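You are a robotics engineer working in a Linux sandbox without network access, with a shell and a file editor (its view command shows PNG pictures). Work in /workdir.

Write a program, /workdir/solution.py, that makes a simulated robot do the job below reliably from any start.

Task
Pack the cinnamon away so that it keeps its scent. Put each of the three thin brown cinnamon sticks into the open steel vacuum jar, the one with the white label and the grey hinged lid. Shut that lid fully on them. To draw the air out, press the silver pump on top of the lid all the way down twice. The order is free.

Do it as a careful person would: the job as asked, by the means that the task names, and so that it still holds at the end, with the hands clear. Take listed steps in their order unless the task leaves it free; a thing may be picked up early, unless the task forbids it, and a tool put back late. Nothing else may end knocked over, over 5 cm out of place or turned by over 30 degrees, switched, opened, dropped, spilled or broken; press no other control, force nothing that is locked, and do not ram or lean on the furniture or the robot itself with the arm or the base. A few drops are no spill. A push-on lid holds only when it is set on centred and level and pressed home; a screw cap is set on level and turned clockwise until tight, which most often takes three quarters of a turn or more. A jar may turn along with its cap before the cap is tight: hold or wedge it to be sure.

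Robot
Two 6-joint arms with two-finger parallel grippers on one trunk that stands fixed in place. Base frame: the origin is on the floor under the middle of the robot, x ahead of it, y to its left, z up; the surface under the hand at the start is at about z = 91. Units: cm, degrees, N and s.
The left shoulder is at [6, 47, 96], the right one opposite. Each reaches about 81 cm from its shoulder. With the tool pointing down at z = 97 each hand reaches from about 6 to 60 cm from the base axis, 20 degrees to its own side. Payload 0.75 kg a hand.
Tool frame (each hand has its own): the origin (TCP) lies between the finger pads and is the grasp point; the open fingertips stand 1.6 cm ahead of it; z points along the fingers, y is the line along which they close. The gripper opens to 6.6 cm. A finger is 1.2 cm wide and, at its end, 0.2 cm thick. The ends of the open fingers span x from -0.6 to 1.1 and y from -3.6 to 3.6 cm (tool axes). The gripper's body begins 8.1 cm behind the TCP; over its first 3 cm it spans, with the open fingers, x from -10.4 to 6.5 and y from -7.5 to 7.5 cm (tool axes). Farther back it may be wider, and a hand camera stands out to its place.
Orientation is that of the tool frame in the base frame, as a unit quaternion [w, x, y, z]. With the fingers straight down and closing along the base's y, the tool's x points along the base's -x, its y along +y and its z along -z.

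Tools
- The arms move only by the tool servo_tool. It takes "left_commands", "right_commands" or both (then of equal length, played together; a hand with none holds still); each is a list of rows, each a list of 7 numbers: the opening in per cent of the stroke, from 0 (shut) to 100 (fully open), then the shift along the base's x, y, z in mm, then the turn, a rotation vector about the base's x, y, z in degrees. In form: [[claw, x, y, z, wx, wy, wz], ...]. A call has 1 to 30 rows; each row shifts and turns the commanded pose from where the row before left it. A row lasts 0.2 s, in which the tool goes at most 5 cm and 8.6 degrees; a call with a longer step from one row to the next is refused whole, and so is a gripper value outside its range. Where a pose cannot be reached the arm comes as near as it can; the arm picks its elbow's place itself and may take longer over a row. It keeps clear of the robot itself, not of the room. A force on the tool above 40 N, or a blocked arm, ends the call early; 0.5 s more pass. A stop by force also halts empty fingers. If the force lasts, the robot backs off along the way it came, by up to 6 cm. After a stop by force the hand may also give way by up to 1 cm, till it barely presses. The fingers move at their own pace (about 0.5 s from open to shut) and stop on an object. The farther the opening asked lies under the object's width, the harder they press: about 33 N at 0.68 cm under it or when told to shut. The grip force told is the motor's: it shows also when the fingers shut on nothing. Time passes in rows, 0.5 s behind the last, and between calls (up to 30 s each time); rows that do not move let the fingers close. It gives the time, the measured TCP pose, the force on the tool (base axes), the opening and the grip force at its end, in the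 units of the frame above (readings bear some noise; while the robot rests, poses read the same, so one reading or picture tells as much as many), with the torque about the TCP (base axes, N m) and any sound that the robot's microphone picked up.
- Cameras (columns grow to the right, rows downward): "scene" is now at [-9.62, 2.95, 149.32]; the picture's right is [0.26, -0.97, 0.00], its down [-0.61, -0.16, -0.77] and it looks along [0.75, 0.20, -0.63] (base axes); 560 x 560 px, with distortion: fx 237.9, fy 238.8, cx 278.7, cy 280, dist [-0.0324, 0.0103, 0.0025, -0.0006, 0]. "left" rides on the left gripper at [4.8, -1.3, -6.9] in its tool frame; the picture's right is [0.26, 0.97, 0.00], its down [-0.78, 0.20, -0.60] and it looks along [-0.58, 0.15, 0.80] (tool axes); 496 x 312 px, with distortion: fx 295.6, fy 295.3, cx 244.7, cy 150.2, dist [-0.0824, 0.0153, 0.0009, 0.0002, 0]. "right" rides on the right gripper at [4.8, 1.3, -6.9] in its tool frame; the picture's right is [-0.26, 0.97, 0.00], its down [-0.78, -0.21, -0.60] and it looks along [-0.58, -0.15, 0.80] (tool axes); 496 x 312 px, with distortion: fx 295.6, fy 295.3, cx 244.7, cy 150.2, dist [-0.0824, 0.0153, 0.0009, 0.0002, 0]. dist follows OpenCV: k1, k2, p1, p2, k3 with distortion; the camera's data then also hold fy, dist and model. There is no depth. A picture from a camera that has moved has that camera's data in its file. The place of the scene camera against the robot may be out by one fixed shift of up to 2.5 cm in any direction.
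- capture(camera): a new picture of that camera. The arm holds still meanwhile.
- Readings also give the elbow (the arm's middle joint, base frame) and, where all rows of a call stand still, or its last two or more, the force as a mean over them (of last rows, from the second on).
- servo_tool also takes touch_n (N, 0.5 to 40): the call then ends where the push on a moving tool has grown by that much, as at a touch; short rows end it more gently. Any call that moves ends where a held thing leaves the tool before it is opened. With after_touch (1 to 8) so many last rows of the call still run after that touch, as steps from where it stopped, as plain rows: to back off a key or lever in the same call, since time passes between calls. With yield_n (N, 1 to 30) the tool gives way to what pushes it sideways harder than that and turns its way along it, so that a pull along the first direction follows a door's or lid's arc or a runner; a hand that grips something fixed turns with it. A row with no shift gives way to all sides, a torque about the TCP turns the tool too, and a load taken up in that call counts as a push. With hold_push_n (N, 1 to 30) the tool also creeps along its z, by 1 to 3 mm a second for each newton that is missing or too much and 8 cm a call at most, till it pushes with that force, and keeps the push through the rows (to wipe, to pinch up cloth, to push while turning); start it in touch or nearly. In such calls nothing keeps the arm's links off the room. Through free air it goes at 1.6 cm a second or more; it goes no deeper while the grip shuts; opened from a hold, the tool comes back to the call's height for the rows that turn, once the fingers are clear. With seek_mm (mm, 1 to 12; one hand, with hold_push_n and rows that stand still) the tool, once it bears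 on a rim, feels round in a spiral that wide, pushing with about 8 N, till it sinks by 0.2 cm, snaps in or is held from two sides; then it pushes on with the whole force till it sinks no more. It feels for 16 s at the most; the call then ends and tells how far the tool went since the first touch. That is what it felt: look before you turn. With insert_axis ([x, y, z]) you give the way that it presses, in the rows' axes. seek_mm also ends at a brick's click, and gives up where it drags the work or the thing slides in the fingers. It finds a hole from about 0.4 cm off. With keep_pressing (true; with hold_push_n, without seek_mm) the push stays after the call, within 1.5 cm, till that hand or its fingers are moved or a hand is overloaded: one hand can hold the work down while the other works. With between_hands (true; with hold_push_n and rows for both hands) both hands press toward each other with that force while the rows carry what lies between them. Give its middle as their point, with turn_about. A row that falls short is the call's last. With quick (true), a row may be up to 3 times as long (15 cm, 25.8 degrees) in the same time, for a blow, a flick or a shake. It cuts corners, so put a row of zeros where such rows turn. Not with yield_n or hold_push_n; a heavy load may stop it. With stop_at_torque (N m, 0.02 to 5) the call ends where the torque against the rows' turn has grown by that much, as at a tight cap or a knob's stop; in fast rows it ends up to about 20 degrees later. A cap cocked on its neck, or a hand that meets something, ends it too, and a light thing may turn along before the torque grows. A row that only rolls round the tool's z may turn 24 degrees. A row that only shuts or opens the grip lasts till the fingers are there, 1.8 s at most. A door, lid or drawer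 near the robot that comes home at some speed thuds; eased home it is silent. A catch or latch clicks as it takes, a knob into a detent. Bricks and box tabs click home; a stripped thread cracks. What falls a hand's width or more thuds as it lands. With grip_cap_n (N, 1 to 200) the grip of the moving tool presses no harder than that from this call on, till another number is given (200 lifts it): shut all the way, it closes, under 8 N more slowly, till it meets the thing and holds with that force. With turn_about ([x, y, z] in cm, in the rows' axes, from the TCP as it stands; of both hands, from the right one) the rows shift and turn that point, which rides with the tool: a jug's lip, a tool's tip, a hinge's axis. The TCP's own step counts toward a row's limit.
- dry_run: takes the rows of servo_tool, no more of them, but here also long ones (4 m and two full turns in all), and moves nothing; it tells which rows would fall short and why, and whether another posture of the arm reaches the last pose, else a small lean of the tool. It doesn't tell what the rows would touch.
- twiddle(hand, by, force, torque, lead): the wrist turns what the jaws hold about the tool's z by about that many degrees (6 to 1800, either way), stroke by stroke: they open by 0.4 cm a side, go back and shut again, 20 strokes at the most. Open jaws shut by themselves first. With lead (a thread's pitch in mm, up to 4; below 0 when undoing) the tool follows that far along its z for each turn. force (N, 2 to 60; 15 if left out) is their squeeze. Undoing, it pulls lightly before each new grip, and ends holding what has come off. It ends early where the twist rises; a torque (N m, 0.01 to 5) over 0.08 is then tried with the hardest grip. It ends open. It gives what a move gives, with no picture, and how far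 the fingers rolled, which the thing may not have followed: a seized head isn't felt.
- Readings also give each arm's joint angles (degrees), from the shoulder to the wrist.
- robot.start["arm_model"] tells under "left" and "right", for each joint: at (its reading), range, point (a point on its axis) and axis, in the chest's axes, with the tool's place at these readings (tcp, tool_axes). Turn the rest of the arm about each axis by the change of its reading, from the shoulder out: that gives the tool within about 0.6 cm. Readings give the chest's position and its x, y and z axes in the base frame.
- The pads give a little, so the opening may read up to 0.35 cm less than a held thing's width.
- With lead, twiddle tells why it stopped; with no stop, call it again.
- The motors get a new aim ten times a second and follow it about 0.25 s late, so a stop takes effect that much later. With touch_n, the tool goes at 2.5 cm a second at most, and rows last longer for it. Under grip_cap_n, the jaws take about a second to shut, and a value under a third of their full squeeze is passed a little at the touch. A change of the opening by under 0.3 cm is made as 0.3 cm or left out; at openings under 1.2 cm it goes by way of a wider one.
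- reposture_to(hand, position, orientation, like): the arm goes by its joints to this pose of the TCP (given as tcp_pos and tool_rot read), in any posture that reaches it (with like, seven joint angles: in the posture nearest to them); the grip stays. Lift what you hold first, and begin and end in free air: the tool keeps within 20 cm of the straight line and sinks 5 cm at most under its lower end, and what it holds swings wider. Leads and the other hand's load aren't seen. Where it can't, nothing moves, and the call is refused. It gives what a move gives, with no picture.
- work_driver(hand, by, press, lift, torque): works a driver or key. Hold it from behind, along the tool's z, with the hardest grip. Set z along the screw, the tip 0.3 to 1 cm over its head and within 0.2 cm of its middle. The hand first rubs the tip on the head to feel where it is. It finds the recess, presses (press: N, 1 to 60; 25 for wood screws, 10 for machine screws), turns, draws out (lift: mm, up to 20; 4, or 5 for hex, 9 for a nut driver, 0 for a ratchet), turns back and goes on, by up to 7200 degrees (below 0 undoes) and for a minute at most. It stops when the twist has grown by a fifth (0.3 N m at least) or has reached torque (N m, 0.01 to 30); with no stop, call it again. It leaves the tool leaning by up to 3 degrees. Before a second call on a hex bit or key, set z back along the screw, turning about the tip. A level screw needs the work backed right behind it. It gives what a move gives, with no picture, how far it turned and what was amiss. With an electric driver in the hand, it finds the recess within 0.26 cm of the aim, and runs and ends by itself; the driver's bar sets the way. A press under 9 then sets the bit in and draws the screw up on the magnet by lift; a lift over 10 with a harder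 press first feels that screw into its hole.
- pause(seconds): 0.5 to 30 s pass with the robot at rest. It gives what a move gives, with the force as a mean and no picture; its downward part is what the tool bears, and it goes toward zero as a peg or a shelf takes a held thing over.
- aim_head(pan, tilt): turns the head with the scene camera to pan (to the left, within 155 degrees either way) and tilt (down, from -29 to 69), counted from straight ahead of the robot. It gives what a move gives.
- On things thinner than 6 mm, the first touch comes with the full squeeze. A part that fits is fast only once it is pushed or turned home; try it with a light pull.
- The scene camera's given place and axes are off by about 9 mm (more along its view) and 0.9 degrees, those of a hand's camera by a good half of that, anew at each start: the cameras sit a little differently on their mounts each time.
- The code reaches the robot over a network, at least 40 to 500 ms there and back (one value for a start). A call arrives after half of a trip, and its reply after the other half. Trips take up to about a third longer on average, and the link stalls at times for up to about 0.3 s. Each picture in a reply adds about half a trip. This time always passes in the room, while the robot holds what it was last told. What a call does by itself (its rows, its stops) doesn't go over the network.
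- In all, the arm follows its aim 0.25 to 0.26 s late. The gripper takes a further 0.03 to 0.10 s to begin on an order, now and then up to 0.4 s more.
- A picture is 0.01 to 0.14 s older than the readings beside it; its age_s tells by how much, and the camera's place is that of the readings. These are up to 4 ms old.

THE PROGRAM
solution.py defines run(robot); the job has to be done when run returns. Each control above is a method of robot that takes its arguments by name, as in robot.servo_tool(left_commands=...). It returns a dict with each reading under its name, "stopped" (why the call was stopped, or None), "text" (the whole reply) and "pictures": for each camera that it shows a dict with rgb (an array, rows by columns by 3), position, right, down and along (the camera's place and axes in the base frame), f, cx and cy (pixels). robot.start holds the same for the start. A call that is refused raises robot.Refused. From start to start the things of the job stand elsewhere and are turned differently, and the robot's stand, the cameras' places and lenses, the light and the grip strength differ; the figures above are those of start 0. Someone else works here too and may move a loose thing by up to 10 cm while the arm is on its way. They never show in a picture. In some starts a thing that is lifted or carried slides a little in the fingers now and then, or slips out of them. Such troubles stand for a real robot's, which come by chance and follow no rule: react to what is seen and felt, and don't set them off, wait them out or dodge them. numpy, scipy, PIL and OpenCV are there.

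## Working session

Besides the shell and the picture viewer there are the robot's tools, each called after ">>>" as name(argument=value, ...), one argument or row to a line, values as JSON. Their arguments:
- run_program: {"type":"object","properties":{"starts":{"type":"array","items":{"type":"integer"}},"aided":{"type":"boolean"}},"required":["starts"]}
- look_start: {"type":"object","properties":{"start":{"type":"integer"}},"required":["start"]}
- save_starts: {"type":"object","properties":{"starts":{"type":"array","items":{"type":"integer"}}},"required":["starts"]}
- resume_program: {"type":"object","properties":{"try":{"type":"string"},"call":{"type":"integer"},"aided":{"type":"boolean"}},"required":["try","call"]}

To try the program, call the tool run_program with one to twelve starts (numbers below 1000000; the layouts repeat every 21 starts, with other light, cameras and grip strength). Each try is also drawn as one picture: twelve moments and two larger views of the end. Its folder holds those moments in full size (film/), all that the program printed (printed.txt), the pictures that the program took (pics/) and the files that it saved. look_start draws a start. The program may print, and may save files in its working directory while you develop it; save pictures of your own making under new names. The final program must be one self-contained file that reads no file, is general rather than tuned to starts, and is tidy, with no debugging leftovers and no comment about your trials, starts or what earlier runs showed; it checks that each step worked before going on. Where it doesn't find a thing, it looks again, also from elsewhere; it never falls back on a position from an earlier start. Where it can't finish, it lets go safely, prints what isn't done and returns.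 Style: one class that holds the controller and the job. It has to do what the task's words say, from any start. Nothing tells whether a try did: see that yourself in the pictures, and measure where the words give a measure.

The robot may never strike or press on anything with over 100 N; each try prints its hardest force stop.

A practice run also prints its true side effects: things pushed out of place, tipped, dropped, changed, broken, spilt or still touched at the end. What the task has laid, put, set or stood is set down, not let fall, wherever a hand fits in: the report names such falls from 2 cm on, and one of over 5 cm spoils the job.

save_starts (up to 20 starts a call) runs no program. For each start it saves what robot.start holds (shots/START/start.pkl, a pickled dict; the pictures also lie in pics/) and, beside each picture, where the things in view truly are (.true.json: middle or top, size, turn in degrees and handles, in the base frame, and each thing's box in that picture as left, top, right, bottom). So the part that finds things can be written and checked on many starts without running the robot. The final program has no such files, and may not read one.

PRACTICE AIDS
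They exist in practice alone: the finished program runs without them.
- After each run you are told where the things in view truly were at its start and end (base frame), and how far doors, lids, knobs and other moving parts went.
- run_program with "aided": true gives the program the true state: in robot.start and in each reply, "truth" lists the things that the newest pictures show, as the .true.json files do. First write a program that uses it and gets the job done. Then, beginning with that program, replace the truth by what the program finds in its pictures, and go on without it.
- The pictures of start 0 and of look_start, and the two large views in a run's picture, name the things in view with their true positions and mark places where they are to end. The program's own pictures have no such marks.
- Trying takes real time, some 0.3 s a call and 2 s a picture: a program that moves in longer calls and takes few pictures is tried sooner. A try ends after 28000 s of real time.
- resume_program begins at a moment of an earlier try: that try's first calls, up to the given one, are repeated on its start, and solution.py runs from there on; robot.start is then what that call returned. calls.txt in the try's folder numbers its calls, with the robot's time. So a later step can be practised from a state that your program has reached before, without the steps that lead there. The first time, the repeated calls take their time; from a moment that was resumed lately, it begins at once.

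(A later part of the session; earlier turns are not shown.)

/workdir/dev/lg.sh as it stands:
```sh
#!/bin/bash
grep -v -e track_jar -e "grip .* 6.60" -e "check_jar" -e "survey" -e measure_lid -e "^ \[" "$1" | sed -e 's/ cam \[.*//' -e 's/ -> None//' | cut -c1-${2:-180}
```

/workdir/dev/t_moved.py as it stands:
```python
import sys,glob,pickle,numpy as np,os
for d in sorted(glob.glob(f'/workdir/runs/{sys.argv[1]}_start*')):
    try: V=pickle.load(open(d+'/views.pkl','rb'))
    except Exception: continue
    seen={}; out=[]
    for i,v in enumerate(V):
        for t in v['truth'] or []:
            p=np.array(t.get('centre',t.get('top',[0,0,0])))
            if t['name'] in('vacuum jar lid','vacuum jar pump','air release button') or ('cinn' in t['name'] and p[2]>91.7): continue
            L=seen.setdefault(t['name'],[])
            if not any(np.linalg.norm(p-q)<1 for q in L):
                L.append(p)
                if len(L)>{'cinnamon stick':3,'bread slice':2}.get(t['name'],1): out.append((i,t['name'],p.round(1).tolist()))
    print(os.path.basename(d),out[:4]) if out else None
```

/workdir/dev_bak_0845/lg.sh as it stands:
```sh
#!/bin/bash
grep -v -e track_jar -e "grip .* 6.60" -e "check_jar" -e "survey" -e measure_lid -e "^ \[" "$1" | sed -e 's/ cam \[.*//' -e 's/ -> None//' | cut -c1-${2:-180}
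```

>>> run_program(
  starts=[46,54,60,61,59,50,43,47,52,67,42,62],
  aided=true,
)

```text
start 46: the program ran to its end; ended at 732 s after 270 calls; force stops 0; side effects: none; picture: runs/013_start46/film.png
truly, at the start (base frame, cm): cinnamon stick middle [45.0, 13.1, 91.4], turned 139.0 degrees; vacuum jar middle [36.9, 1.0, 97.5], turned -76.0 degrees; cinnamon stick middle [39.1, 24.9, 91.4], turned 92.0 degrees; cinnamon stick middle [33.1, -14.3, 91.4], turned -56.0 degrees; vacuum jar lid middle [45.7, 3.2, 109.6], turned to 110.0 degrees (shut 0.0, open 110.0); bread slice middle [38.3, -43.5, 92.9]; sponge middle [38.0, 40.0, 92.5]; bread board middle [38.5, -37.0, 91.6], turned 90.0 degrees; bread slice middle [38.3, -30.5, 92.9]; toaster browning dial middle [51.2, -43.0, 94.8], turned to 100.0 degrees (shut 0.0, open 250.0); toaster cancel button middle [51.5, -37.0, 94.8], slid to -0.0 (shut 0.0, open 0.2); toaster lever middle [62.1, -40.0, 103.6], slid to -0.0 (shut 0.0, open 7.6); toaster middle [65.2, -40.0, 100.5], turned -90.0 degrees; plate drawer middle [50.3, -46.1, 76.6], slid to 0.0 (shut 0.0, open 39.0)
truly, at the end (base frame, cm): cinnamon stick middle [45.1, 12.5, 91.4], turned 139.0 degrees; vacuum jar middle [36.9, 1.0, 97.5], turned -76.0 degrees; vacuum jar lid middle [45.7, 3.2, 109.6], turned to 110.0 degrees (shut 0.0, open 110.0); bread slice middle [38.3, -43.5, 92.9]; sponge middle [38.0, 40.0, 92.5]; bread board middle [38.5, -37.0, 91.6], turned 90.0 degrees; bread slice middle [38.3, -30.5, 92.9]; toaster browning dial middle [51.2, -43.0, 94.8], turned to 100.0 degrees (shut 0.0, open 250.0); toaster cancel button middle [51.5, -37.0, 94.8], slid to -0.0 (shut 0.0, open 0.2); toaster lever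 middle [62.1, -40.0, 103.6], slid to -0.0 (shut 0.0, open 7.6); toaster middle [65.2, -40.0, 100.5], turned -90.0 degrees; plate drawer middle [50.3, -46.1, 76.6], slid to 0.0 (shut 0.0, open 39.0)
truly, parts that move: vacuum jar lid turns from 0 (shut) to 110 (open) degrees: 110 at the start, 110 to 110 on the way, 110 at the end; toaster browning dial turns from 0 (shut) to 250 (open) degrees: 100 at the start, 100 to 100 on the way, 100 at the end; toaster cancel button slides from 0 (shut) to 2 (open) mm: -0 at the start, -0 to -0 on the way, -0 at the end; toaster lever slides from 0 (shut) to 76 (open) mm: -0 at the start, -0 to -0 on the way, -0 at the end; plate drawer slides from 0 (shut) to 390 (open) mm: 0 at the start, 0 to 0 on the way, 0 at the end; sandwich press plate turns from 0 (shut) to 100 (open) degrees: -0 at the start, -0 to -0 on the way, -0 at the end; dishwasher program dial turns from 0 (shut) to 240 (open) degrees: 0 at the start, 0 to 0 on the way, 0 at the end; dishwasher start button slides from 0 (shut) to 2 (open) mm: -0 at the start, -0 to -0 on the way, -0 at the end
Setback: the fingers have missed the stick
Setback: no arm has the reach and the room to take a stick
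Setback: no arm has the reach and the room to take a stick
Setback: a stick is nowhere to be seen
Setback: a stick is nowhere to be seen
Setback: a stick is nowhere to be seen
Setback: a stick is nowhere to be seen
Setback: a stick is nowhere to be seen
Setback: a stick is nowhere to be seen
Setback: a stick is nowhere to be seen
Setback: a stick is nowhere to be seen
Setback: a stick is nowhere to be seen
Not done: put the three sticks into the jar; shut the lid; press the pump twice
end: packed 2 strokes 0 t 731.5 pics 101

start 54: the program ran to its end; ended at 234 s after 122 calls; force stops 0; side effects: none; picture: runs/013_start54/film.png
truly, at the start (base frame, cm): cinnamon stick middle [42.4, 9.4, 91.4], turned 53.0 degrees; vacuum jar middle [37.1, -7.3, 97.5], turned -120.0 degrees; cinnamon stick middle [33.4, 27.9, 91.4], turned -102.0 degrees; cinnamon stick middle [47.4, -15.0, 91.4], turned 10.0 degrees; vacuum jar lid middle [44.9, -11.9, 109.6], turned to 110.0 degrees (shut 0.0, open 110.0); bread slice middle [38.3, -43.5, 92.9]; sponge middle [38.0, 40.0, 92.5]; bread board middle [38.5, -37.0, 91.6], turned 90.0 degrees; bread slice middle [38.3, -30.5, 92.9]; toaster browning dial middle [51.2, -43.0, 94.8], turned to 100.0 degrees (shut 0.0, open 250.0); toaster lever middle [62.1, -40.0, 103.6], slid to -0.0 (shut 0.0, open 7.6); toaster middle [65.2, -40.0, 100.5], turned -90.0 degrees; plate drawer middle [50.3, -46.1, 76.6], slid to 0.0 (shut 0.0, open 39.0)
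truly, at the end (base frame, cm): cinnamon stick middle [36.8, -5.3, 91.9], turned -89.0 degrees; vacuum jar middle [37.1, -7.3, 97.5], turned -120.0 degrees; cinnamon stick middle [37.9, -8.3, 91.9], turned 64.0 degrees; cinnamon stick middle [38.6, -9.0, 92.8], turned -52.0 degrees; vacuum jar lid middle [37.0, -7.2, 105.0], turned to -0.0 degrees (shut 0.0, open 110.0); vacuum jar pump middle [37.1, -7.3, 108.6], slid to -0.0 (shut 0.0, open 2.0); bread slice middle [38.3, -43.5, 92.9]; sponge middle [38.0, 40.0, 92.5]; bread board middle [38.5, -37.0, 91.6], turned 90.0 degrees; bread slice middle [38.3, -30.5, 92.9]; toaster browning dial middle [51.2, -43.0, 94.8], turned to 100.0 degrees (shut 0.0, open 250.0); toaster lever middle [62.1, -40.0, 103.6], slid to -0.0 (shut 0.0, open 7.6); air release button middle [33.8, -10.0, 106.3], slid to -0.0 (shut 0.0, open 0.3); toaster middle [65.2, -40.0, 100.5], turned -90.0 degrees; plate drawer middle [50.3, -46.1, 76.6], slid to 0.0 (shut 0.0, open 39.0)
truly, parts that move: vacuum jar lid turns from 0 (shut) to 110 (open) degrees: 110 at the start, -0 to 110 on the way, -0 at the end; toaster browning dial turns from 0 (shut) to 250 (open) degrees: 100 at the start, 100 to 100 on the way, 100 at the end; toaster lever slides from 0 (shut) to 76 (open) mm: -0 at the start, -0 to -0 on the way, -0 at the end; plate drawer slides from 0 (shut) to 390 (open) mm: 0 at the start, 0 to 0 on the way, 0 at the end; sandwich press plate turns from 0 (shut) to 100 (open) degrees: -0 at the start, -0 to -0 on the way, -0 at the end; dishwasher start button slides from 0 (shut) to 2 (open) mm: -0 at the start, -0 to -0 on the way, -0 at the end; dishwasher program dial turns from 0 (shut) to 240 (open) degrees: 0 at the start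, 0 to 0 on the way, 0 at the end; toaster cancel button slides from 0 (shut) to 2 (open) mm: -0 at the start, -0 to -0 on the way, -0 at the end
end: packed 3 strokes 2 t 233.4 pics 39

start 60: the program ran to its end; ended at 222 s after 122 calls; force stops 0; side effects: none; picture: runs/013_start60/film.png
truly, at the start (base frame, cm): cinnamon stick middle [35.6, 15.1, 91.4], turned -107.0 degrees; vacuum jar middle [40.3, -1.0, 97.5], turned -115.0 degrees; cinnamon stick middle [32.1, 29.3, 91.4], turned -162.0 degrees; cinnamon stick middle [30.9, -17.6, 91.4], turned 9.0 degrees; vacuum jar lid middle [48.6, -4.8, 109.6], turned to 110.0 degrees (shut 0.0, open 110.0); bread slice middle [38.3, -53.5, 92.9]; bread slice middle [38.3, -40.5, 92.9]; bread board middle [38.5, -47.0, 91.6], turned 90.0 degrees; sponge middle [38.0, 30.0, 92.5]; toaster cancel button middle [51.5, -47.0, 94.8], slid to -0.0 (shut 0.0, open 0.2); toaster browning dial middle [51.2, -53.0, 94.8], turned to 100.0 degrees (shut 0.0, open 250.0); toaster lever middle [62.1, -50.0, 103.6], slid to -0.0 (shut 0.0, open 7.6); spray bottle middle [43.0, 79.0, 104.5], turned -150.0 degrees; toaster middle [65.2, -50.0, 100.5], turned -90.0 degrees; bread bin lid middle [69.8, 56.0, 104.8], turned to -0.0 degrees (shut 0.0, open 98.0)
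truly, at the end (base frame, cm): vacuum jar middle [40.2, -0.9, 97.5], turned -114.0 degrees; cinnamon stick middle [42.0, -1.1, 92.7], turned 162.0 degrees; vacuum jar lid middle [40.1, -0.8, 105.0], turned to -0.0 degrees (shut 0.0, open 110.0); vacuum jar pump middle [40.2, -0.9, 108.6], slid to -0.0 (shut 0.0, open 2.0); bread slice middle [38.3, -53.5, 92.9]; bread slice middle [38.3, -40.5, 92.9]; bread board middle [38.5, -47.0, 91.6], turned 90.0 degrees; sponge middle [38.0, 30.0, 92.5]; toaster cancel button middle [51.5, -47.0, 94.8], slid to -0.0 (shut 0.0, open 0.2); toaster browning dial middle [51.2, -53.0, 94.8], turned to 100.0 degrees (shut 0.0, open 250.0); toaster lever middle [62.1, -50.0, 103.6], slid to -0.0 (shut 0.0, open 7.6); spray bottle middle [43.0, 79.0, 104.5], turned -150.0 degrees; toaster middle [65.2, -50.0, 100.5], turned -90.0 degrees; bread bin lid middle [69.8, 56.0, 104.8], turned to -0.0 degrees (shut 0.0, open 98.0)
truly, parts that move: vacuum jar lid turns from 0 (shut) to 110 (open) degrees: 110 at the start, -0 to 110 on the way, -0 at the end; toaster cancel button slides from 0 (shut) to 2 (open) mm: -0 at the start, -0 to -0 on the way, -0 at the end; toaster browning dial turns from 0 (shut) to 250 (open) degrees: 100 at the start, 100 to 100 on the way, 100 at the end; toaster lever slides from 0 (shut) to 76 (open) mm: -0 at the start, -0 to -0 on the way, -0 at the end; bread bin lid turns from 0 (shut) to 98 (open) degrees: -0 at the start, -0 to -0 on the way, -0 at the end; sandwich press plate turns from 0 (shut) to 100 (open) degrees: -0 at the start, -0 to -0 on the way, -0 at the end; dishwasher program dial turns from 0 (shut) to 240 (open) degrees: 0 at the start, 0 to 0 on the way, 0 at the end; dishwasher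 power button slides from 0 (shut) to 2 (open) mm: -0 at the start, -0 to -0 on the way, -0 at the end
end: packed 3 strokes 2 t 222.2 pics 38

start 61: the program ran to its end; ended at 256 s after 125 calls; force stops 0; side effects: none; picture: runs/013_start61/film.png
truly, at the start (base frame, cm): cinnamon stick middle [50.2, 19.3, 91.4], turned 170.0 degrees; vacuum jar middle [43.4, -1.9, 97.5], turned -128.0 degrees; cinnamon stick middle [41.7, 10.7, 91.4], turned 76.0 degrees; cinnamon stick middle [43.9, -14.2, 91.4], turned 104.0 degrees; vacuum jar lid middle [50.6, -7.5, 109.6], turned to 110.0 degrees (shut 0.0, open 110.0); sponge middle [43.0, 45.0, 92.5]; bread slice middle [43.3, -38.5, 92.9]; bread board middle [43.5, -32.0, 91.6], turned 90.0 degrees; bread slice middle [43.3, -25.5, 92.9]; toaster browning dial middle [56.2, -38.0, 94.8], turned to 100.0 degrees (shut 0.0, open 250.0); toaster lever middle [67.1, -35.0, 103.6], slid to -0.0 (shut 0.0, open 7.6); chickpea pot middle [31.9, -84.0, 95.2], turned 0.0 degrees; dishwasher power button middle [37.2, 29.1, 77.1], slid to -0.0 (shut 0.0, open 0.2)
truly, at the end (base frame, cm): cinnamon stick middle [46.6, -2.5, 94.8], turned -132.0 degrees; vacuum jar middle [43.3, -1.8, 97.5], turned -127.0 degrees; cinnamon stick middle [44.5, -2.1, 92.0], turned 123.0 degrees; cinnamon stick middle [41.4, -3.4, 92.0], turned -57.0 degrees; vacuum jar lid middle [43.2, -1.7, 105.0], turned to -0.0 degrees (shut 0.0, open 110.0); vacuum jar pump middle [43.3, -1.8, 108.6], slid to -0.0 (shut 0.0, open 2.0); sponge middle [43.0, 45.0, 92.5]; bread slice middle [43.3, -38.5, 92.9]; bread board middle [43.5, -32.0, 91.6], turned 90.0 degrees; bread slice middle [43.3, -25.5, 92.9]; toaster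 browning dial middle [56.2, -38.0, 94.8], turned to 100.0 degrees (shut 0.0, open 250.0); toaster lever middle [67.1, -35.0, 103.6], slid to -0.0 (shut 0.0, open 7.6); chickpea pot middle [31.9, -84.0, 95.2], turned 0.0 degrees
truly, parts that move: vacuum jar lid turns from 0 (shut) to 110 (open) degrees: 110 at the start, -0 to 110 on the way, -0 at the end; toaster browning dial turns from 0 (shut) to 250 (open) degrees: 100 at the start, 100 to 100 on the way, 100 at the end; toaster lever slides from 0 (shut) to 76 (open) mm: -0 at the start, -0 to -0 on the way, -0 at the end; dishwasher power button slides from 0 (shut) to 2 (open) mm: -0 at the start, -0 to -0 on the way, -0 at the end; sandwich press plate turns from 0 (shut) to 100 (open) degrees: -0 at the start, -0 to -0 on the way, -0 at the end; dishwasher program dial turns from 0 (shut) to 240 (open) degrees: 0 at the start, 0 to 0 on the way, 0 at the end; toaster cancel button slides from 0 (shut) to 2 (open) mm: -0 at the start, -0 to -0 on the way, -0 at the end; plate drawer slides from 0 (shut) to 390 (open) mm: 0 at the start, 0 to 0 on the way, 0 at the end
end: packed 3 strokes 2 t 255.8 pics 38

start 59: the program ran to its end; ended at 256 s after 125 calls; force stops 0; side effects: none; picture: runs/013_start59/film.png
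truly, at the start (base frame, cm): cinnamon stick middle [43.0, 12.5, 91.4], turned -137.0 degrees; vacuum jar middle [36.6, -0.5, 97.5], turned -77.0 degrees; cinnamon stick middle [32.5, 20.3, 91.4], turned -149.0 degrees; cinnamon stick middle [45.5, -16.1, 91.4], turned -28.0 degrees; vacuum jar lid middle [45.5, 1.5, 109.6], turned to 110.0 degrees (shut 0.0, open 110.0); bread slice middle [38.3, -40.5, 92.9]; bread slice middle [38.3, -53.5, 92.9]; bread board middle [38.5, -47.0, 91.6], turned 90.0 degrees; sponge middle [38.0, 30.0, 92.5]; toaster cancel button middle [51.5, -47.0, 94.8], slid to -0.0 (shut 0.0, open 0.2); toaster browning dial middle [51.2, -53.0, 94.8], turned to 100.0 degrees (shut 0.0, open 250.0); toaster lever middle [62.1, -50.0, 103.6], slid to -0.0 (shut 0.0, open 7.6); spray bottle middle [43.0, 79.0, 104.5], turned -150.0 degrees; toaster middle [65.2, -50.0, 100.5], turned -90.0 degrees; bread bin lid middle [69.8, 56.0, 104.8], turned to -0.0 degrees (shut 0.0, open 98.0)
truly, at the end (base frame, cm): cinnamon stick middle [35.0, -0.8, 91.9], turned -174.0 degrees; vacuum jar middle [36.5, -0.5, 97.5], turned -77.0 degrees; vacuum jar lid middle [36.4, -0.6, 105.0], turned to -0.0 degrees (shut 0.0, open 110.0); vacuum jar pump middle [36.5, -0.5, 108.6], slid to -0.0 (shut 0.0, open 2.0); bread slice middle [38.3, -53.5, 92.9]; bread slice middle [38.3, -40.5, 92.9]; bread board middle [38.5, -47.0, 91.6], turned 90.0 degrees; toaster cancel button middle [51.5, -47.0, 94.8], slid to -0.0 (shut 0.0, open 0.2); sponge middle [38.0, 30.0, 92.5]; toaster browning dial middle [51.2, -53.0, 94.8], turned to 100.0 degrees (shut 0.0, open 250.0); toaster lever middle [62.1, -50.0, 103.6], slid to -0.0 (shut 0.0, open 7.6); spray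 bottle middle [43.0, 79.0, 104.5], turned -150.0 degrees; toaster middle [65.2, -50.0, 100.5], turned -90.0 degrees; bread bin lid middle [69.8, 56.0, 104.8], turned to -0.0 degrees (shut 0.0, open 98.0); air release button middle [35.9, -4.8, 106.3], slid to -0.0 (shut 0.0, open 0.3); plate drawer middle [50.3, -56.1, 76.6], slid to 0.0 (shut 0.0, open 39.0)
truly, parts that move: vacuum jar lid turns from 0 (shut) to 110 (open) degrees: 110 at the start, -0 to 110 on the way, -0 at the end; toaster cancel button slides from 0 (shut) to 2 (open) mm: -0 at the start, -0 to -0 on the way, -0 at the end; toaster browning dial turns from 0 (shut) to 250 (open) degrees: 100 at the start, 100 to 100 on the way, 100 at the end; toaster lever slides from 0 (shut) to 76 (open) mm: -0 at the start, -0 to -0 on the way, -0 at the end; bread bin lid turns from 0 (shut) to 98 (open) degrees: -0 at the start, -0 to -0 on the way, -0 at the end; dishwasher program dial turns from 0 (shut) to 240 (open) degrees: 0 at the start, 0 to 0 on the way, 0 at the end; sandwich press plate turns from 0 (shut) to 100 (open) degrees: -0 at the start, -0 to -0 on the way, -0 at the end; sandwich press switch turns from -7 (shut) to 7 (open) degrees: -7 at the start, -7 to -7 on the way, -7 at the end
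end: packed 3 strokes 2 t 255.3 pics 38

start 50: the program ran to its end; ended at 301 s after 136 calls; force stops 0; side effects: none; picture: runs/013_start50/film.png
truly, at the start (base frame, cm): cinnamon stick middle [46.3, 3.8, 91.4], turned -66.0 degrees; vacuum jar middle [39.3, -10.4, 97.5], turned -37.0 degrees; cinnamon stick middle [41.2, 23.9, 91.4], turned 25.0 degrees; cinnamon stick middle [37.0, -20.8, 91.4], turned 90.0 degrees; vacuum jar lid middle [44.8, -3.1, 109.6], turned to 110.0 degrees (shut 0.0, open 110.0); bread slice middle [38.3, -43.5, 92.9]; sponge middle [38.0, 40.0, 92.5]; bread board middle [38.5, -37.0, 91.6], turned 90.0 degrees; bread slice middle [38.3, -30.5, 92.9]; toaster browning dial middle [51.2, -43.0, 94.8], turned to 100.0 degrees (shut 0.0, open 250.0); toaster cancel button middle [51.5, -37.0, 94.8], slid to -0.0 (shut 0.0, open 0.2); toaster lever middle [62.1, -40.0, 103.6], slid to -0.0 (shut 0.0, open 7.6); toaster middle [65.2, -40.0, 100.5], turned -90.0 degrees; plate drawer middle [50.3, -46.1, 76.6], slid to 0.0 (shut 0.0, open 39.0)
truly, at the end (base frame, cm): cinnamon stick middle [38.6, -9.2, 92.8], turned 20.0 degrees; vacuum jar middle [39.2, -10.4, 97.5], turned -38.0 degrees; vacuum jar lid middle [39.1, -10.5, 105.0], turned to -0.0 degrees (shut 0.0, open 110.0); vacuum jar pump middle [39.2, -10.4, 108.6], slid to -0.0 (shut 0.0, open 2.0); bread slice middle [38.3, -43.5, 92.9]; sponge middle [38.0, 40.0, 92.5]; bread board middle [38.5, -37.0, 91.6], turned 90.0 degrees; bread slice middle [38.3, -30.5, 92.9]; toaster browning dial middle [51.2, -43.0, 94.8], turned to 100.0 degrees (shut 0.0, open 250.0); toaster cancel button middle [51.5, -37.0, 94.8], slid to -0.0 (shut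 0.0, open 0.2); toaster lever middle [62.1, -40.0, 103.6], slid to -0.0 (shut 0.0, open 7.6); air release button middle [41.4, -14.0, 106.3], slid to -0.0 (shut 0.0, open 0.3); toaster middle [65.2, -40.0, 100.5], turned -90.0 degrees; plate drawer middle [50.3, -46.1, 76.6], slid to 0.0 (shut 0.0, open 39.0)
truly, parts that move: vacuum jar lid turns from 0 (shut) to 110 (open) degrees: 110 at the start, -0 to 110 on the way, -0 at the end; toaster browning dial turns from 0 (shut) to 250 (open) degrees: 100 at the start, 100 to 100 on the way, 100 at the end; toaster cancel button slides from 0 (shut) to 2 (open) mm: -0 at the start, -0 to -0 on the way, -0 at the end; toaster lever slides from 0 (shut) to 76 (open) mm: -0 at the start, -0 to -0 on the way, -0 at the end; plate drawer slides from 0 (shut) to 390 (open) mm: 0 at the start, 0 to 0 on the way, 0 at the end; sandwich press plate turns from 0 (shut) to 100 (open) degrees: -0 at the start, -0 to -0 on the way, -0 at the end; dishwasher program dial turns from 0 (shut) to 240 (open) degrees: 0 at the start, 0 to 0 on the way, 0 at the end; sandwich press switch turns from -7 (shut) to 7 (open) degrees: -7 at the start, -7 to -7 on the way, -7 at the end
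Setback: the fingers have missed the stick
end: packed 3 strokes 2 t 300.2 pics 41

start 43: the program ran to its end; ended at 255 s after 123 calls; force stops 0; side effects: none; picture: runs/013_start43/film.png
truly, at the start (base frame, cm): cinnamon stick middle [35.7, 15.6, 91.4], turned 12.0 degrees; vacuum jar middle [36.9, 0.2, 97.5], turned -53.0 degrees; cinnamon stick middle [45.2, 15.4, 91.4], turned 103.0 degrees; cinnamon stick middle [32.8, -17.5, 91.4], turned 91.0 degrees; vacuum jar lid middle [44.1, 5.7, 109.6], turned to 110.0 degrees (shut 0.0, open 110.0); bread slice middle [38.3, -43.5, 92.9]; sponge middle [38.0, 40.0, 92.5]; bread board middle [38.5, -37.0, 91.6], turned 90.0 degrees; bread slice middle [38.3, -30.5, 92.9]; toaster browning dial middle [51.2, -43.0, 94.8], turned to 100.0 degrees (shut 0.0, open 250.0); toaster cancel button middle [51.5, -37.0, 94.8], slid to -0.0 (shut 0.0, open 0.2); toaster lever middle [62.1, -40.0, 103.6], slid to -0.0 (shut 0.0, open 7.6); toaster middle [65.2, -40.0, 100.5], turned -90.0 degrees; plate drawer middle [50.3, -46.1, 76.6], slid to 0.0 (shut 0.0, open 39.0)
truly, at the end (base frame, cm): vacuum jar middle [36.8, 0.1, 97.5], turned -52.0 degrees; cinnamon stick middle [35.3, 0.2, 93.2], turned 99.0 degrees; vacuum jar lid middle [36.7, 0.0, 105.0], turned to -0.0 degrees (shut 0.0, open 110.0); vacuum jar pump middle [36.8, 0.1, 108.6], slid to -0.0 (shut 0.0, open 2.0); bread slice middle [38.3, -43.5, 92.9]; sponge middle [38.0, 40.0, 92.5]; bread board middle [38.5, -37.0, 91.6], turned 90.0 degrees; bread slice middle [38.3, -30.5, 92.9]; toaster browning dial middle [51.2, -43.0, 94.8], turned to 100.0 degrees (shut 0.0, open 250.0); toaster cancel button middle [51.5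, -37.0, 94.8], slid to -0.0 (shut 0.0, open 0.2); toaster lever middle [62.1, -40.0, 103.6], slid to -0.0 (shut 0.0, open 7.6); toaster middle [65.2, -40.0, 100.5], turned -90.0 degrees; plate drawer middle [50.3, -46.1, 76.6], slid to 0.0 (shut 0.0, open 39.0)
truly, parts that move: vacuum jar lid turns from 0 (shut) to 110 (open) degrees: 110 at the start, -0 to 110 on the way, -0 at the end; toaster browning dial turns from 0 (shut) to 250 (open) degrees: 100 at the start, 100 to 100 on the way, 100 at the end; toaster cancel button slides from 0 (shut) to 2 (open) mm: -0 at the start, -0 to -0 on the way, -0 at the end; toaster lever slides from 0 (shut) to 76 (open) mm: -0 at the start, -0 to -0 on the way, -0 at the end; plate drawer slides from 0 (shut) to 390 (open) mm: 0 at the start, 0 to 0 on the way, 0 at the end; sandwich press switch turns from -7 (shut) to 7 (open) degrees: -7 at the start, -7 to -7 on the way, -7 at the end; sandwich press plate turns from 0 (shut) to 100 (open) degrees: -0 at the start, -0 to -0 on the way, -0 at the end; dishwasher program dial turns from 0 (shut) to 240 (open) degrees: 0 at the start, 0 to 0 on the way, 0 at the end
end: packed 3 strokes 2 t 254.6 pics 38

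start 47: the program ran to its end; ended at 252 s after 120 calls; force stops 0; side effects: none; picture: runs/013_start47/film.png
truly, at the start (base frame, cm): cinnamon stick middle [50.2, 24.2, 91.4], turned 131.0 degrees; vacuum jar middle [40.9, 0.9, 97.5], turned 178.0 degrees; cinnamon stick middle [40.0, 17.6, 91.4], turned 54.0 degrees; cinnamon stick middle [43.2, -9.7, 91.4], turned -61.0 degrees; vacuum jar lid middle [40.6, -8.2, 109.6], turned to 110.0 degrees (shut 0.0, open 110.0); vacuum jar pump middle [40.6, -11.5, 108.3], slid to -0.0 (shut 0.0, open 2.0); sponge middle [43.0, 45.0, 92.5]; bread slice middle [43.3, -38.5, 92.9]; bread board middle [43.5, -32.0, 91.6], turned 90.0 degrees; bread slice middle [43.3, -25.5, 92.9]; toaster browning dial middle [56.2, -38.0, 94.8], turned to 100.0 degrees (shut 0.0, open 250.0); toaster cancel button middle [56.5, -32.0, 94.8], slid to -0.0 (shut 0.0, open 0.2); toaster lever middle [67.1, -35.0, 103.6], slid to -0.0 (shut 0.0, open 7.6); dishwasher power button middle [37.2, 29.1, 77.1], slid to -0.0 (shut 0.0, open 0.2)
truly, at the end (base frame, cm): cinnamon stick middle [41.8, -2.0, 92.4], turned -75.0 degrees; vacuum jar middle [40.9, 0.9, 97.5], turned 178.0 degrees; vacuum jar lid middle [40.9, 1.0, 105.0], turned to -0.0 degrees (shut 0.0, open 110.0); vacuum jar pump middle [40.9, 0.9, 108.6], slid to -0.0 (shut 0.0, open 2.0); sponge middle [43.0, 45.0, 92.5]; bread slice middle [43.3, -38.5, 92.9]; bread board middle [43.5, -32.0, 91.6], turned 90.0 degrees; bread slice middle [43.3, -25.5, 92.9]; toaster browning dial middle [56.2, -38.0, 94.8], turned to 100.0 degrees (shut 0.0, open 250.0); toaster cancel button middle [56.5, -32.0, 94.8], slid to -0.0 (shut 0.0, open 0.2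); toaster lever middle [67.1, -35.0, 103.6], slid to -0.0 (shut 0.0, open 7.6); chickpea pot middle [31.9, -84.0, 95.2], turned 0.0 degrees
truly, parts that move: vacuum jar lid turns from 0 (shut) to 110 (open) degrees: 110 at the start, -0 to 110 on the way, -0 at the end; vacuum jar pump slides from 0 (shut) to 20 (open) mm: -0 at the start, -0 to 20 on the way, -0 at the end; toaster browning dial turns from 0 (shut) to 250 (open) degrees: 100 at the start, 100 to 100 on the way, 100 at the end; toaster cancel button slides from 0 (shut) to 2 (open) mm: -0 at the start, -0 to -0 on the way, -0 at the end; toaster lever slides from 0 (shut) to 76 (open) mm: -0 at the start, -0 to -0 on the way, -0 at the end; dishwasher power button slides from 0 (shut) to 2 (open) mm: -0 at the start, -0 to -0 on the way, -0 at the end; sandwich press plate turns from 0 (shut) to 100 (open) degrees: -0 at the start, -0 to -0 on the way, -0 at the end; dishwasher program dial turns from 0 (shut) to 240 (open) degrees: 0 at the start, 0 to 0 on the way, 0 at the end
end: packed 3 strokes 2 t 251.4 pics 38

start 52: the program ran to its end; ended at 265 s after 122 calls; force stops 0; side effects: none; picture: runs/013_start52/film.png
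truly, at the start (base frame, cm): cinnamon stick middle [39.3, 25.6, 91.4], turned 50.0 degrees; vacuum jar middle [36.0, 1.6, 97.5], turned -159.0 degrees; cinnamon stick middle [32.7, 20.0, 91.4], turned 174.0 degrees; cinnamon stick middle [47.2, -12.0, 91.4], turned -62.0 degrees; vacuum jar lid middle [39.3, -6.9, 109.6], turned to 110.0 degrees (shut 0.0, open 110.0); sponge middle [38.0, 45.0, 92.5]; bread slice middle [38.3, -38.5, 92.9]; bread board middle [38.5, -32.0, 91.6], turned 90.0 degrees; toaster browning dial middle [51.2, -38.0, 94.8], turned to 100.0 degrees (shut 0.0, open 250.0); bread slice middle [38.3, -25.5, 92.9]; toaster lever middle [62.1, -35.0, 103.6], slid to -0.0 (shut 0.0, open 7.6); toaster middle [65.2, -35.0, 100.5], turned -90.0 degrees; plate drawer middle [50.3, -41.1, 76.6], slid to 0.0 (shut 0.0, open 39.0); dishwasher program dial middle [31.3, 23.3, 77.7], turned to 0.0 degrees (shut 0.0, open 240.0)
truly, at the end (base frame, cm): cinnamon stick middle [34.5, -1.1, 91.9], turned 92.0 degrees; vacuum jar middle [35.9, 1.6, 97.5], turned -159.0 degrees; cinnamon stick middle [38.2, 1.9, 91.9], turned -151.0 degrees; vacuum jar lid middle [35.9, 1.7, 105.0], turned to -0.0 degrees (shut 0.0, open 110.0); vacuum jar pump middle [35.9, 1.6, 108.6], slid to -0.0 (shut 0.0, open 2.0); sponge middle [38.0, 45.0, 92.5]; bread slice middle [38.3, -38.5, 92.9]; bread board middle [38.5, -32.0, 91.6], turned 90.0 degrees; toaster browning dial middle [51.2, -38.0, 94.8], turned to 100.0 degrees (shut 0.0, open 250.0); bread slice middle [38.3, -25.5, 92.9]; toaster lever middle [62.1, -35.0, 103.6], slid to -0.0 (shut 0.0, open 7.6); toaster middle [65.2, -35.0, 100.5], turned -90.0 degrees; plate drawer middle [50.3, -41.1, 76.6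], slid to 0.0 (shut 0.0, open 39.0); dishwasher program dial middle [31.3, 23.3, 77.7], turned to 0.0 degrees (shut 0.0, open 240.0)
truly, parts that move: vacuum jar lid turns from 0 (shut) to 110 (open) degrees: 110 at the start, -0 to 110 on the way, -0 at the end; toaster browning dial turns from 0 (shut) to 250 (open) degrees: 100 at the start, 100 to 100 on the way, 100 at the end; toaster lever slides from 0 (shut) to 76 (open) mm: -0 at the start, -0 to -0 on the way, -0 at the end; plate drawer slides from 0 (shut) to 390 (open) mm: 0 at the start, 0 to 0 on the way, 0 at the end; dishwasher program dial turns from 0 (shut) to 240 (open) degrees: 0 at the start, 0 to 0 on the way, 0 at the end; sandwich press switch turns from -7 (shut) to 7 (open) degrees: -7 at the start, -7 to -7 on the way, -7 at the end; sandwich press plate turns from 0 (shut) to 100 (open) degrees: -0 at the start, -0 to -0 on the way, -0 at the end; dishwasher start button slides from 0 (shut) to 2 (open) mm: -0 at the start, -0 to -0 on the way, -0 at the end
end: packed 3 strokes 2 t 264.6 pics 38

start 67: the program ran to its end; ended at 253 s after 136 calls; force stops 0; side effects: none; picture: runs/013_start67/film.png
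truly, at the start (base frame, cm): cinnamon stick middle [45.0, 13.1, 91.4], turned 139.0 degrees; vacuum jar middle [36.9, 1.0, 97.5], turned -76.0 degrees; cinnamon stick middle [39.1, 24.9, 91.4], turned 92.0 degrees; cinnamon stick middle [33.1, -14.3, 91.4], turned -56.0 degrees; vacuum jar lid middle [45.7, 3.2, 109.6], turned to 110.0 degrees (shut 0.0, open 110.0); bread slice middle [38.3, -43.5, 92.9]; sponge middle [38.0, 40.0, 92.5]; bread board middle [38.5, -37.0, 91.6], turned 90.0 degrees; bread slice middle [38.3, -30.5, 92.9]; toaster browning dial middle [51.2, -43.0, 94.8], turned to 100.0 degrees (shut 0.0, open 250.0); toaster cancel button middle [51.5, -37.0, 94.8], slid to -0.0 (shut 0.0, open 0.2); toaster lever middle [62.1, -40.0, 103.6], slid to -0.0 (shut 0.0, open 7.6); toaster middle [65.2, -40.0, 100.5], turned -90.0 degrees; plate drawer middle [50.3, -46.1, 76.6], slid to 0.0 (shut 0.0, open 39.0)
truly, at the end (base frame, cm): cinnamon stick middle [36.4, -2.3, 92.5], turned -144.0 degrees; vacuum jar middle [36.8, 0.9, 97.5], turned -75.0 degrees; vacuum jar lid middle [36.7, 0.9, 105.0], turned to -0.0 degrees (shut 0.0, open 110.0); vacuum jar pump middle [36.8, 0.9, 108.6], slid to -0.0 (shut 0.0, open 2.0); bread slice middle [38.3, -43.5, 92.9]; sponge middle [38.0, 40.0, 92.5]; bread board middle [38.5, -37.0, 91.6], turned 90.0 degrees; bread slice middle [38.3, -30.5, 92.9]; toaster browning dial middle [51.2, -43.0, 94.8], turned to 100.0 degrees (shut 0.0, open 250.0); toaster cancel button middle [51.5, -37.0, 94.8], slid to -0.0 (shut 0.0, open 0.2); toaster lever middle [62.1, -40.0, 103.6], slid to -0.0 (shut 0.0, open 7.6); toaster middle [65.2, -40.0, 100.5], turned -90.0 degrees; plate drawer middle [50.3, -46.1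, 76.6], slid to 0.0 (shut 0.0, open 39.0)
truly, parts that move: vacuum jar lid turns from 0 (shut) to 110 (open) degrees: 110 at the start, -0 to 110 on the way, -0 at the end; toaster browning dial turns from 0 (shut) to 250 (open) degrees: 100 at the start, 100 to 100 on the way, 100 at the end; toaster cancel button slides from 0 (shut) to 2 (open) mm: -0 at the start, -0 to -0 on the way, -0 at the end; toaster lever slides from 0 (shut) to 76 (open) mm: -0 at the start, -0 to -0 on the way, -0 at the end; plate drawer slides from 0 (shut) to 390 (open) mm: 0 at the start, 0 to 0 on the way, 0 at the end; sandwich press plate turns from 0 (shut) to 100 (open) degrees: -0 at the start, -0 to -0 on the way, -0 at the end; dishwasher program dial turns from 0 (shut) to 240 (open) degrees: 0 at the start, 0 to 0 on the way, 0 at the end; dishwasher start button slides from 0 (shut) to 2 (open) mm: -0 at the start, -0 to -0 on the way, -0 at the end
Setback: the fingers have missed the stick
end: packed 3 strokes 2 t 253.1 pics 41

start 42: the program ran to its end; ended at 232 s after 123 calls; force stops 0; side effects: none; picture: runs/013_start42/film.png
truly, at the start (base frame, cm): cinnamon stick middle [46.1, 19.4, 91.4], turned -30.0 degrees; vacuum jar middle [37.1, 4.5, 97.5], turned -87.0 degrees; cinnamon stick middle [46.7, 34.4, 91.4], turned -54.0 degrees; cinnamon stick middle [42.7, -14.6, 91.4], turned -4.0 degrees; vacuum jar lid middle [46.2, 4.9, 109.6], turned to 110.0 degrees (shut 0.0, open 110.0); bread slice middle [38.3, -43.5, 92.9]; sponge middle [38.0, 40.0, 92.5]; bread board middle [38.5, -37.0, 91.6], turned 90.0 degrees; bread slice middle [38.3, -30.5, 92.9]; toaster browning dial middle [51.2, -43.0, 94.8], turned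 to 100.0 degrees (shut 0.0, open 250.0); toaster cancel button middle [51.5, -37.0, 94.8], slid to -0.0 (shut 0.0, open 0.2); toaster lever middle [62.1, -40.0, 103.6], slid to -0.0 (shut 0.0, open 7.6); toaster middle [65.2, -40.0, 100.5], turned -90.0 degrees; plate drawer middle [50.3, -46.1, 76.6], slid to 0.0 (shut 0.0, open 39.0)
truly, at the end (base frame, cm): cinnamon stick middle [36.2, 4.5, 92.8], turned -69.0 degrees; vacuum jar middle [37.0, 4.4, 97.5], turned -87.0 degrees; cinnamon stick middle [36.9, 3.5, 91.9], turned 28.0 degrees; cinnamon stick middle [38.3, 2.8, 92.7], turned -152.0 degrees; vacuum jar lid middle [36.9, 4.4, 105.0], turned to -0.0 degrees (shut 0.0, open 110.0); vacuum jar pump middle [37.0, 4.4, 108.6], slid to -0.0 (shut 0.0, open 2.0); bread slice middle [38.3, -43.5, 92.9]; sponge middle [38.0, 40.0, 92.5]; bread board middle [38.5, -37.0, 91.6], turned 90.0 degrees; bread slice middle [38.3, -30.5, 92.9]; toaster browning dial middle [51.2, -43.0, 94.8], turned to 100.0 degrees (shut 0.0, open 250.0); toaster cancel button middle [51.5, -37.0, 94.8], slid to -0.0 (shut 0.0, open 0.2); toaster lever middle [62.1, -40.0, 103.6], slid to -0.0 (shut 0.0, open 7.6); toaster middle [65.2, -40.0, 100.5], turned -90.0 degrees; plate drawer middle [50.3, -46.1, 76.6], slid to 0.0 (shut 0.0, open 39.0)
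truly, parts that move: vacuum jar lid turns from 0 (shut) to 110 (open) degrees: 110 at the start, -0 to 110 on the way, -0 at the end; toaster browning dial turns from 0 (shut) to 250 (open) degrees: 100 at the start, 100 to 100 on the way, 100 at the end; toaster cancel button slides from 0 (shut) to 2 (open) mm: -0 at the start, -0 to -0 on the way, -0 at the end; toaster lever slides from 0 (shut) to 76 (open) mm: -0 at the start, -0 to -0 on the way, -0 at the end; plate drawer slides from 0 (shut) to 390 (open) mm: 0 at the start, 0 to 0 on the way, 0 at the end; sandwich press switch turns from -7 (shut) to 7 (open) degrees: -7 at the start, -7 to -7 on the way, -7 at the end; sandwich press plate turns from 0 (shut) to 100 (open) degrees: -0 at the start, -0 to -0 on the way, -0 at the end; dishwasher program dial turns from 0 (shut) to 240 (open) degrees: 0 at the start, 0 to 0 on the way, 0 at the end
end: packed 3 strokes 2 t 232.1 pics 38

start 62: the program ran to its end; ended at 244 s after 121 calls; force stops 0; side effects: none; picture: runs/013_start62/film.png
truly, at the start (base frame, cm): cinnamon stick middle [39.1, 9.3, 91.4], turned 171.0 degrees; vacuum jar middle [42.4, -8.8, 97.5], turned 136.0 degrees; cinnamon stick middle [34.2, 16.9, 91.4], turned -20.0 degrees; cinnamon stick middle [31.3, -8.0, 91.4], turned -10.0 degrees; vacuum jar lid middle [36.0, -15.3, 109.6], turned to 110.0 degrees (shut 0.0, open 110.0); vacuum jar pump middle [33.7, -17.7, 108.3], slid to -0.0 (shut 0.0, open 2.0); bread slice middle [38.3, -43.5, 92.9]; sponge middle [38.0, 40.0, 92.5]; bread board middle [38.5, -37.0, 91.6], turned 90.0 degrees; bread slice middle [38.3, -30.5, 92.9]; toaster browning dial middle [51.2, -43.0, 94.8], turned to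 100.0 degrees (shut 0.0, open 250.0); air release button middle [32.0, -13.7, 110.5], slid to -0.0 (shut 0.0, open 0.3); toaster lever middle [62.1, -40.0, 103.6], slid to -0.0 (shut 0.0, open 7.6); toaster middle [65.2, -40.0, 100.5], turned -90.0 degrees; plate drawer middle [50.3, -46.1, 76.6], slid to 0.0 (shut 0.0, open 39.0)
truly, at the end (base frame, cm): vacuum jar middle [42.4, -8.8, 97.5], turned 135.0 degrees; cinnamon stick middle [43.8, -10.1, 91.9], turned 175.0 degrees; vacuum jar lid middle [42.5, -8.7, 105.0], turned to -0.0 degrees (shut 0.0, open 110.0); vacuum jar pump middle [42.4, -8.8, 108.6], slid to -0.0 (shut 0.0, open 2.0); bread slice middle [38.3, -43.5, 92.9]; sponge middle [38.0, 40.0, 92.5]; bread board middle [38.5, -37.0, 91.6], turned 90.0 degrees; bread slice middle [38.3, -30.5, 92.9]; toaster browning dial middle [51.2, -43.0, 94.8], turned to 100.0 degrees (shut 0.0, open 250.0); toaster cancel button middle [51.5, -37.0, 94.8], slid to -0.0 (shut 0.0, open 0.2); toaster lever middle [62.1, -40.0, 103.6], slid to -0.0 (shut 0.0, open 7.6); toaster middle [65.2, -40.0, 100.5], turned -90.0 degrees; plate drawer middle [50.3, -46.1, 76.6], slid to 0.0 (shut 0.0, open 39.0); air release button middle [40.6, -4.9, 106.3], slid to -0.0 (shut 0.0, open 0.3)
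truly, parts that move: vacuum jar lid turns from 0 (shut) to 110 (open) degrees: 110 at the start, -0 to 110 on the way, -0 at the end; vacuum jar pump slides from 0 (shut) to 20 (open) mm: -0 at the start, -0 to 20 on the way, -0 at the end; toaster browning dial turns from 0 (shut) to 250 (open) degrees: 100 at the start, 100 to 100 on the way, 100 at the end; air release button slides from 0 (shut) to 3 (open) mm: -0 at the start, -0 to -0 on the way, -0 at the end; toaster lever slides from 0 (shut) to 76 (open) mm: -0 at the start, -0 to -0 on the way, -0 at the end; plate drawer slides from 0 (shut) to 390 (open) mm: 0 at the start, 0 to 0 on the way, 0 at the end; sandwich press plate turns from 0 (shut) to 100 (open) degrees: -0 at the start, -0 to -0 on the way, -0 at the end; dishwasher program dial turns from 0 (shut) to 240 (open) degrees: 0 at the start, 0 to 0 on the way, 0 at the end
end: packed 3 strokes 2 t 243.4 pics 38
```

```bash
cd /workdir; python3 dev/t_moved.py 013; for r in 46 50 67; do echo == $r; dev/lg.sh runs/013_start$r/log.txt 150 | grep -B19 -A8 -m1 "missed" | grep -v -e follow_jar -e "travel" -e "^ \[" -e "grip .* [0-9]\.[0-9][0-9] [3-6]" -e plan_placing; done
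```

```text
== 46
  > pick <left cost 9.5 [-24.2  -4.  -52.    0.9   0.3]> t=124
      follow left [[ 46.18  14.9   92.34 -16.5   52.99  50.34]] tip [43.78 15.18 94.73] err [ 0.14  0.62 -0.08] F [-3.1, 4.9, 3.8] w 6.6 t 131.8
    follow left [ 46.18  14.9   92.34 -16.5   52.99  50.34] tip [43.67 14.36 94.93] err [ 0.03 -0.2   0.12] F [-10.0, 10.3, -1.6] w 6.6 t 132.8
    find_sticks <left#26> [44.5  13.51 47.63  0.97] -> [[44.84 13.7  50.63  0.95]] 
    plan_grasp left [44.84 13.7  50.63  0.95] -> <left cost 9.9 [-26.3  -4.  -52.    1.    0.4]> 
    follow left arr(3, 6) tip [44.7  14.57 92.95] err [-0.04 -0.04 -0.02] F [1.0, -1.7, 6.4] w 6.6 t 135.8
    > press left [45.18 14.58 92.45] arr(3, 3) 0.50 0.25 6 t=136
      follow left arr(3, 6) tip [45.59 14.58 91.53] err [-0.03  0.11  0.65] F [-14.8, 11.5, 7.5] w 6.6 t 137.6
      follow left [[ 45.54  20.02  93.72 -21.41  46.3   57.27]] tip [45.64 14.53 91.48] err [0.02 0.07 0.85] F [-2.8, -3.3, 20.0] w 6.6 t 138.8
    <press -> True 
    follow left [[ 45.54  19.4   92.95 -20.94  47.6   56.58]] tip [45.8  14.38 92.04] err [ 0.18 -0.09  0.56] F [-4.2, 4.6, -6.0] w 6.6 t 140.3
    grip left 1.50 1.5
    grip left 0 0.0
    follow left arr(4, 6) tip [43.72 14.82 94.37] err [-0.13  0.07 -0.39] F [8.0, -7.6, -4.1] w 6.42 t 145.7
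  ! pick: the fingers have missed the stick
! pack_stick: the fingers have missed the stick
> pack_stick t=146
      follow left arr(2, 6) tip [ 29.4   47.15 114.62] err [ 0.4  -0.21  0.34] F [1.4, 0.6, -7.7] w 6.42 t 149.5
    TRUE cinnamon stick [45.1, 12.5, 91.4] 229.0
  find_sticks <scene#27> -> [[44.58 12.82 48.73  0.98]] 
  plan_grasp left [44.58 12.82 48.73  0.98] -> <left cost 695.8 [16.7 -2.4 24.8 -1.7  0.2]> 
== 50
  > pick <left cost 3.6 [ 36.4   1.4 -32.2   0.7   0.6]> t=147
      follow left arr(2, 6) tip [43.19  4.38 94.51] err [-0.04  0.18  0.09] F [-9.0, 12.6, -0.9] w 4.27 t 158.1
    find_sticks <left#26> [46.06  4.   21.69  1.  ] -> [[45.85  4.01 25.23  0.8 ]] 
    plan_grasp left [45.85  4.01 25.23  0.8 ] -> <left cost 3.7 [ 36.4   1.5 -35.6   0.5   0.5]> 
    follow left arr(3, 6) tip [44.16  4.05 92.69] err [-0.22  0.05 -0.13] F [-1.3, 1.3, 4.7] w 4.58 t 163.7
    > press left [44.38  3.99 92.02] arr(3, 3) 0.50 0.25 6 t=164
      follow left arr(3, 6) tip [45.7   3.56 91.24] err [ 0.15 -0.19  0.33] F [-8.8, 11.3, 2.6] w 4.58 t 165.8
      follow left [[  56.49   30.94   80.2   -34.75   46.5  -114.08]] tip [45.92  3.48 91.24] err [ 0.37 -0.26  0.58] F [3.1, -7.6, 10.3] w 4.58 t 167
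    <press -> True 
    follow left [[  56.49   30.54   79.75  -34.3    47.2  -114.74]] tip [45.8   3.68 91.37] err [ 0.26 -0.07  0.15] F [2.7, -6.9, -5.2] w 4.58 t 168.8
    grip left 1.50 1.49
    grip left 0 0.0
    follow left arr(4, 6) tip [43.45  4.29 94.46] err [0.23 0.03 0.03] F [9.6, -14.5, -2.3] w 4.54 t 175.5
  ! pick: the fingers have missed the stick
! pack_stick: the fingers have missed the stick
> pack_stick t=176
      follow left arr(2, 6) tip [ 29.93  47.45 113.96] err [ 0.29  0.5  -0.26] F [1.1, -0.4, -7.1] w 4.54 t 182.5
    TRUE cinnamon stick [46.6, 3.6, 91.4] 3.0
  find_sticks <scene#27> -> [[46.45  3.83  1.36  0.99]] 
  plan_grasp left [46.45  3.83  1.36  0.99] -> <left cost 3.8 [ 36.6   0.5 -18.    1.2   0.7]> 
== 67
  > pick <left cost 9.8 [-24.1  -4.  -52.    1.    0.4]> t=116
      follow left arr(2, 6) tip [42.79 14.72 95.03] err [-0.47  0.01  0.22] F [-4.8, 6.4, 2.2] w 6.61 t 123.7
    find_sticks <left#26> [44.07 13.63 47.26  0.99] -> [[44.43 13.8  49.29  1.  ]] 
    plan_grasp left [44.43 13.8  49.29  1.  ] -> <left cost 9.8 [-25.9  -4.  -52.    1.    0.5]> 
    follow left arr(3, 6) tip [44.27 14.76 92.86] err [-0.08  0.04 -0.11] F [-7.0, 5.9, 2.3] w 6.61 t 126.2
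    > press left [44.8  14.68 92.45] arr(3, 3) 0.50 0.25 6 t=126
      follow left arr(3, 6) tip [45.08 14.61 91.43] err [-0.14  0.06  0.55] F [-15.0, 10.7, 10.7] w 6.61 t 127.8
      follow left [[ 45.47  19.28  94.71 -20.42  45.84  55.38]] tip [45.22 14.58 91.4 ] err [0.   0.03 0.77] F [-5.1, -0.2, 20.0] w 6.61 t 128.8
    <press -> True 
    follow left [[ 45.47  18.71  94.02 -20.01  47.03  54.78]] tip [45.23 14.48 91.66] err [ 0.01 -0.07  0.26] F [-1.4, -0.6, -6.6] w 6.61 t 130.3
    grip left 1.50 1.5
    grip left 0 0.0
    follow left arr(4, 6) tip [43.37 14.81 94.46] err [-0.12 -0.07 -0.31] F [9.2, -10.3, -3.8] w 6.37 t 135.0
  ! pick: the fingers have missed the stick
! pack_stick: the fingers have missed the stick
> pack_stick t=135
      follow left arr(2, 6) tip [ 29.17  47.18 114.84] err [ 0.3  -0.04  0.51] F [2.0, -0.8, -8.3] w 6.37 t 138.7
    TRUE cinnamon stick [44.8, 12.6, 91.4] 199.0
  find_sticks <scene#27> -> [[44.04 13.18 19.91  0.97]] 
  plan_grasp left [44.04 13.18 19.91  0.97] -> <left cost 6.6 [ 35.5   1.5 -47.8   0.1   0.6]> 
```

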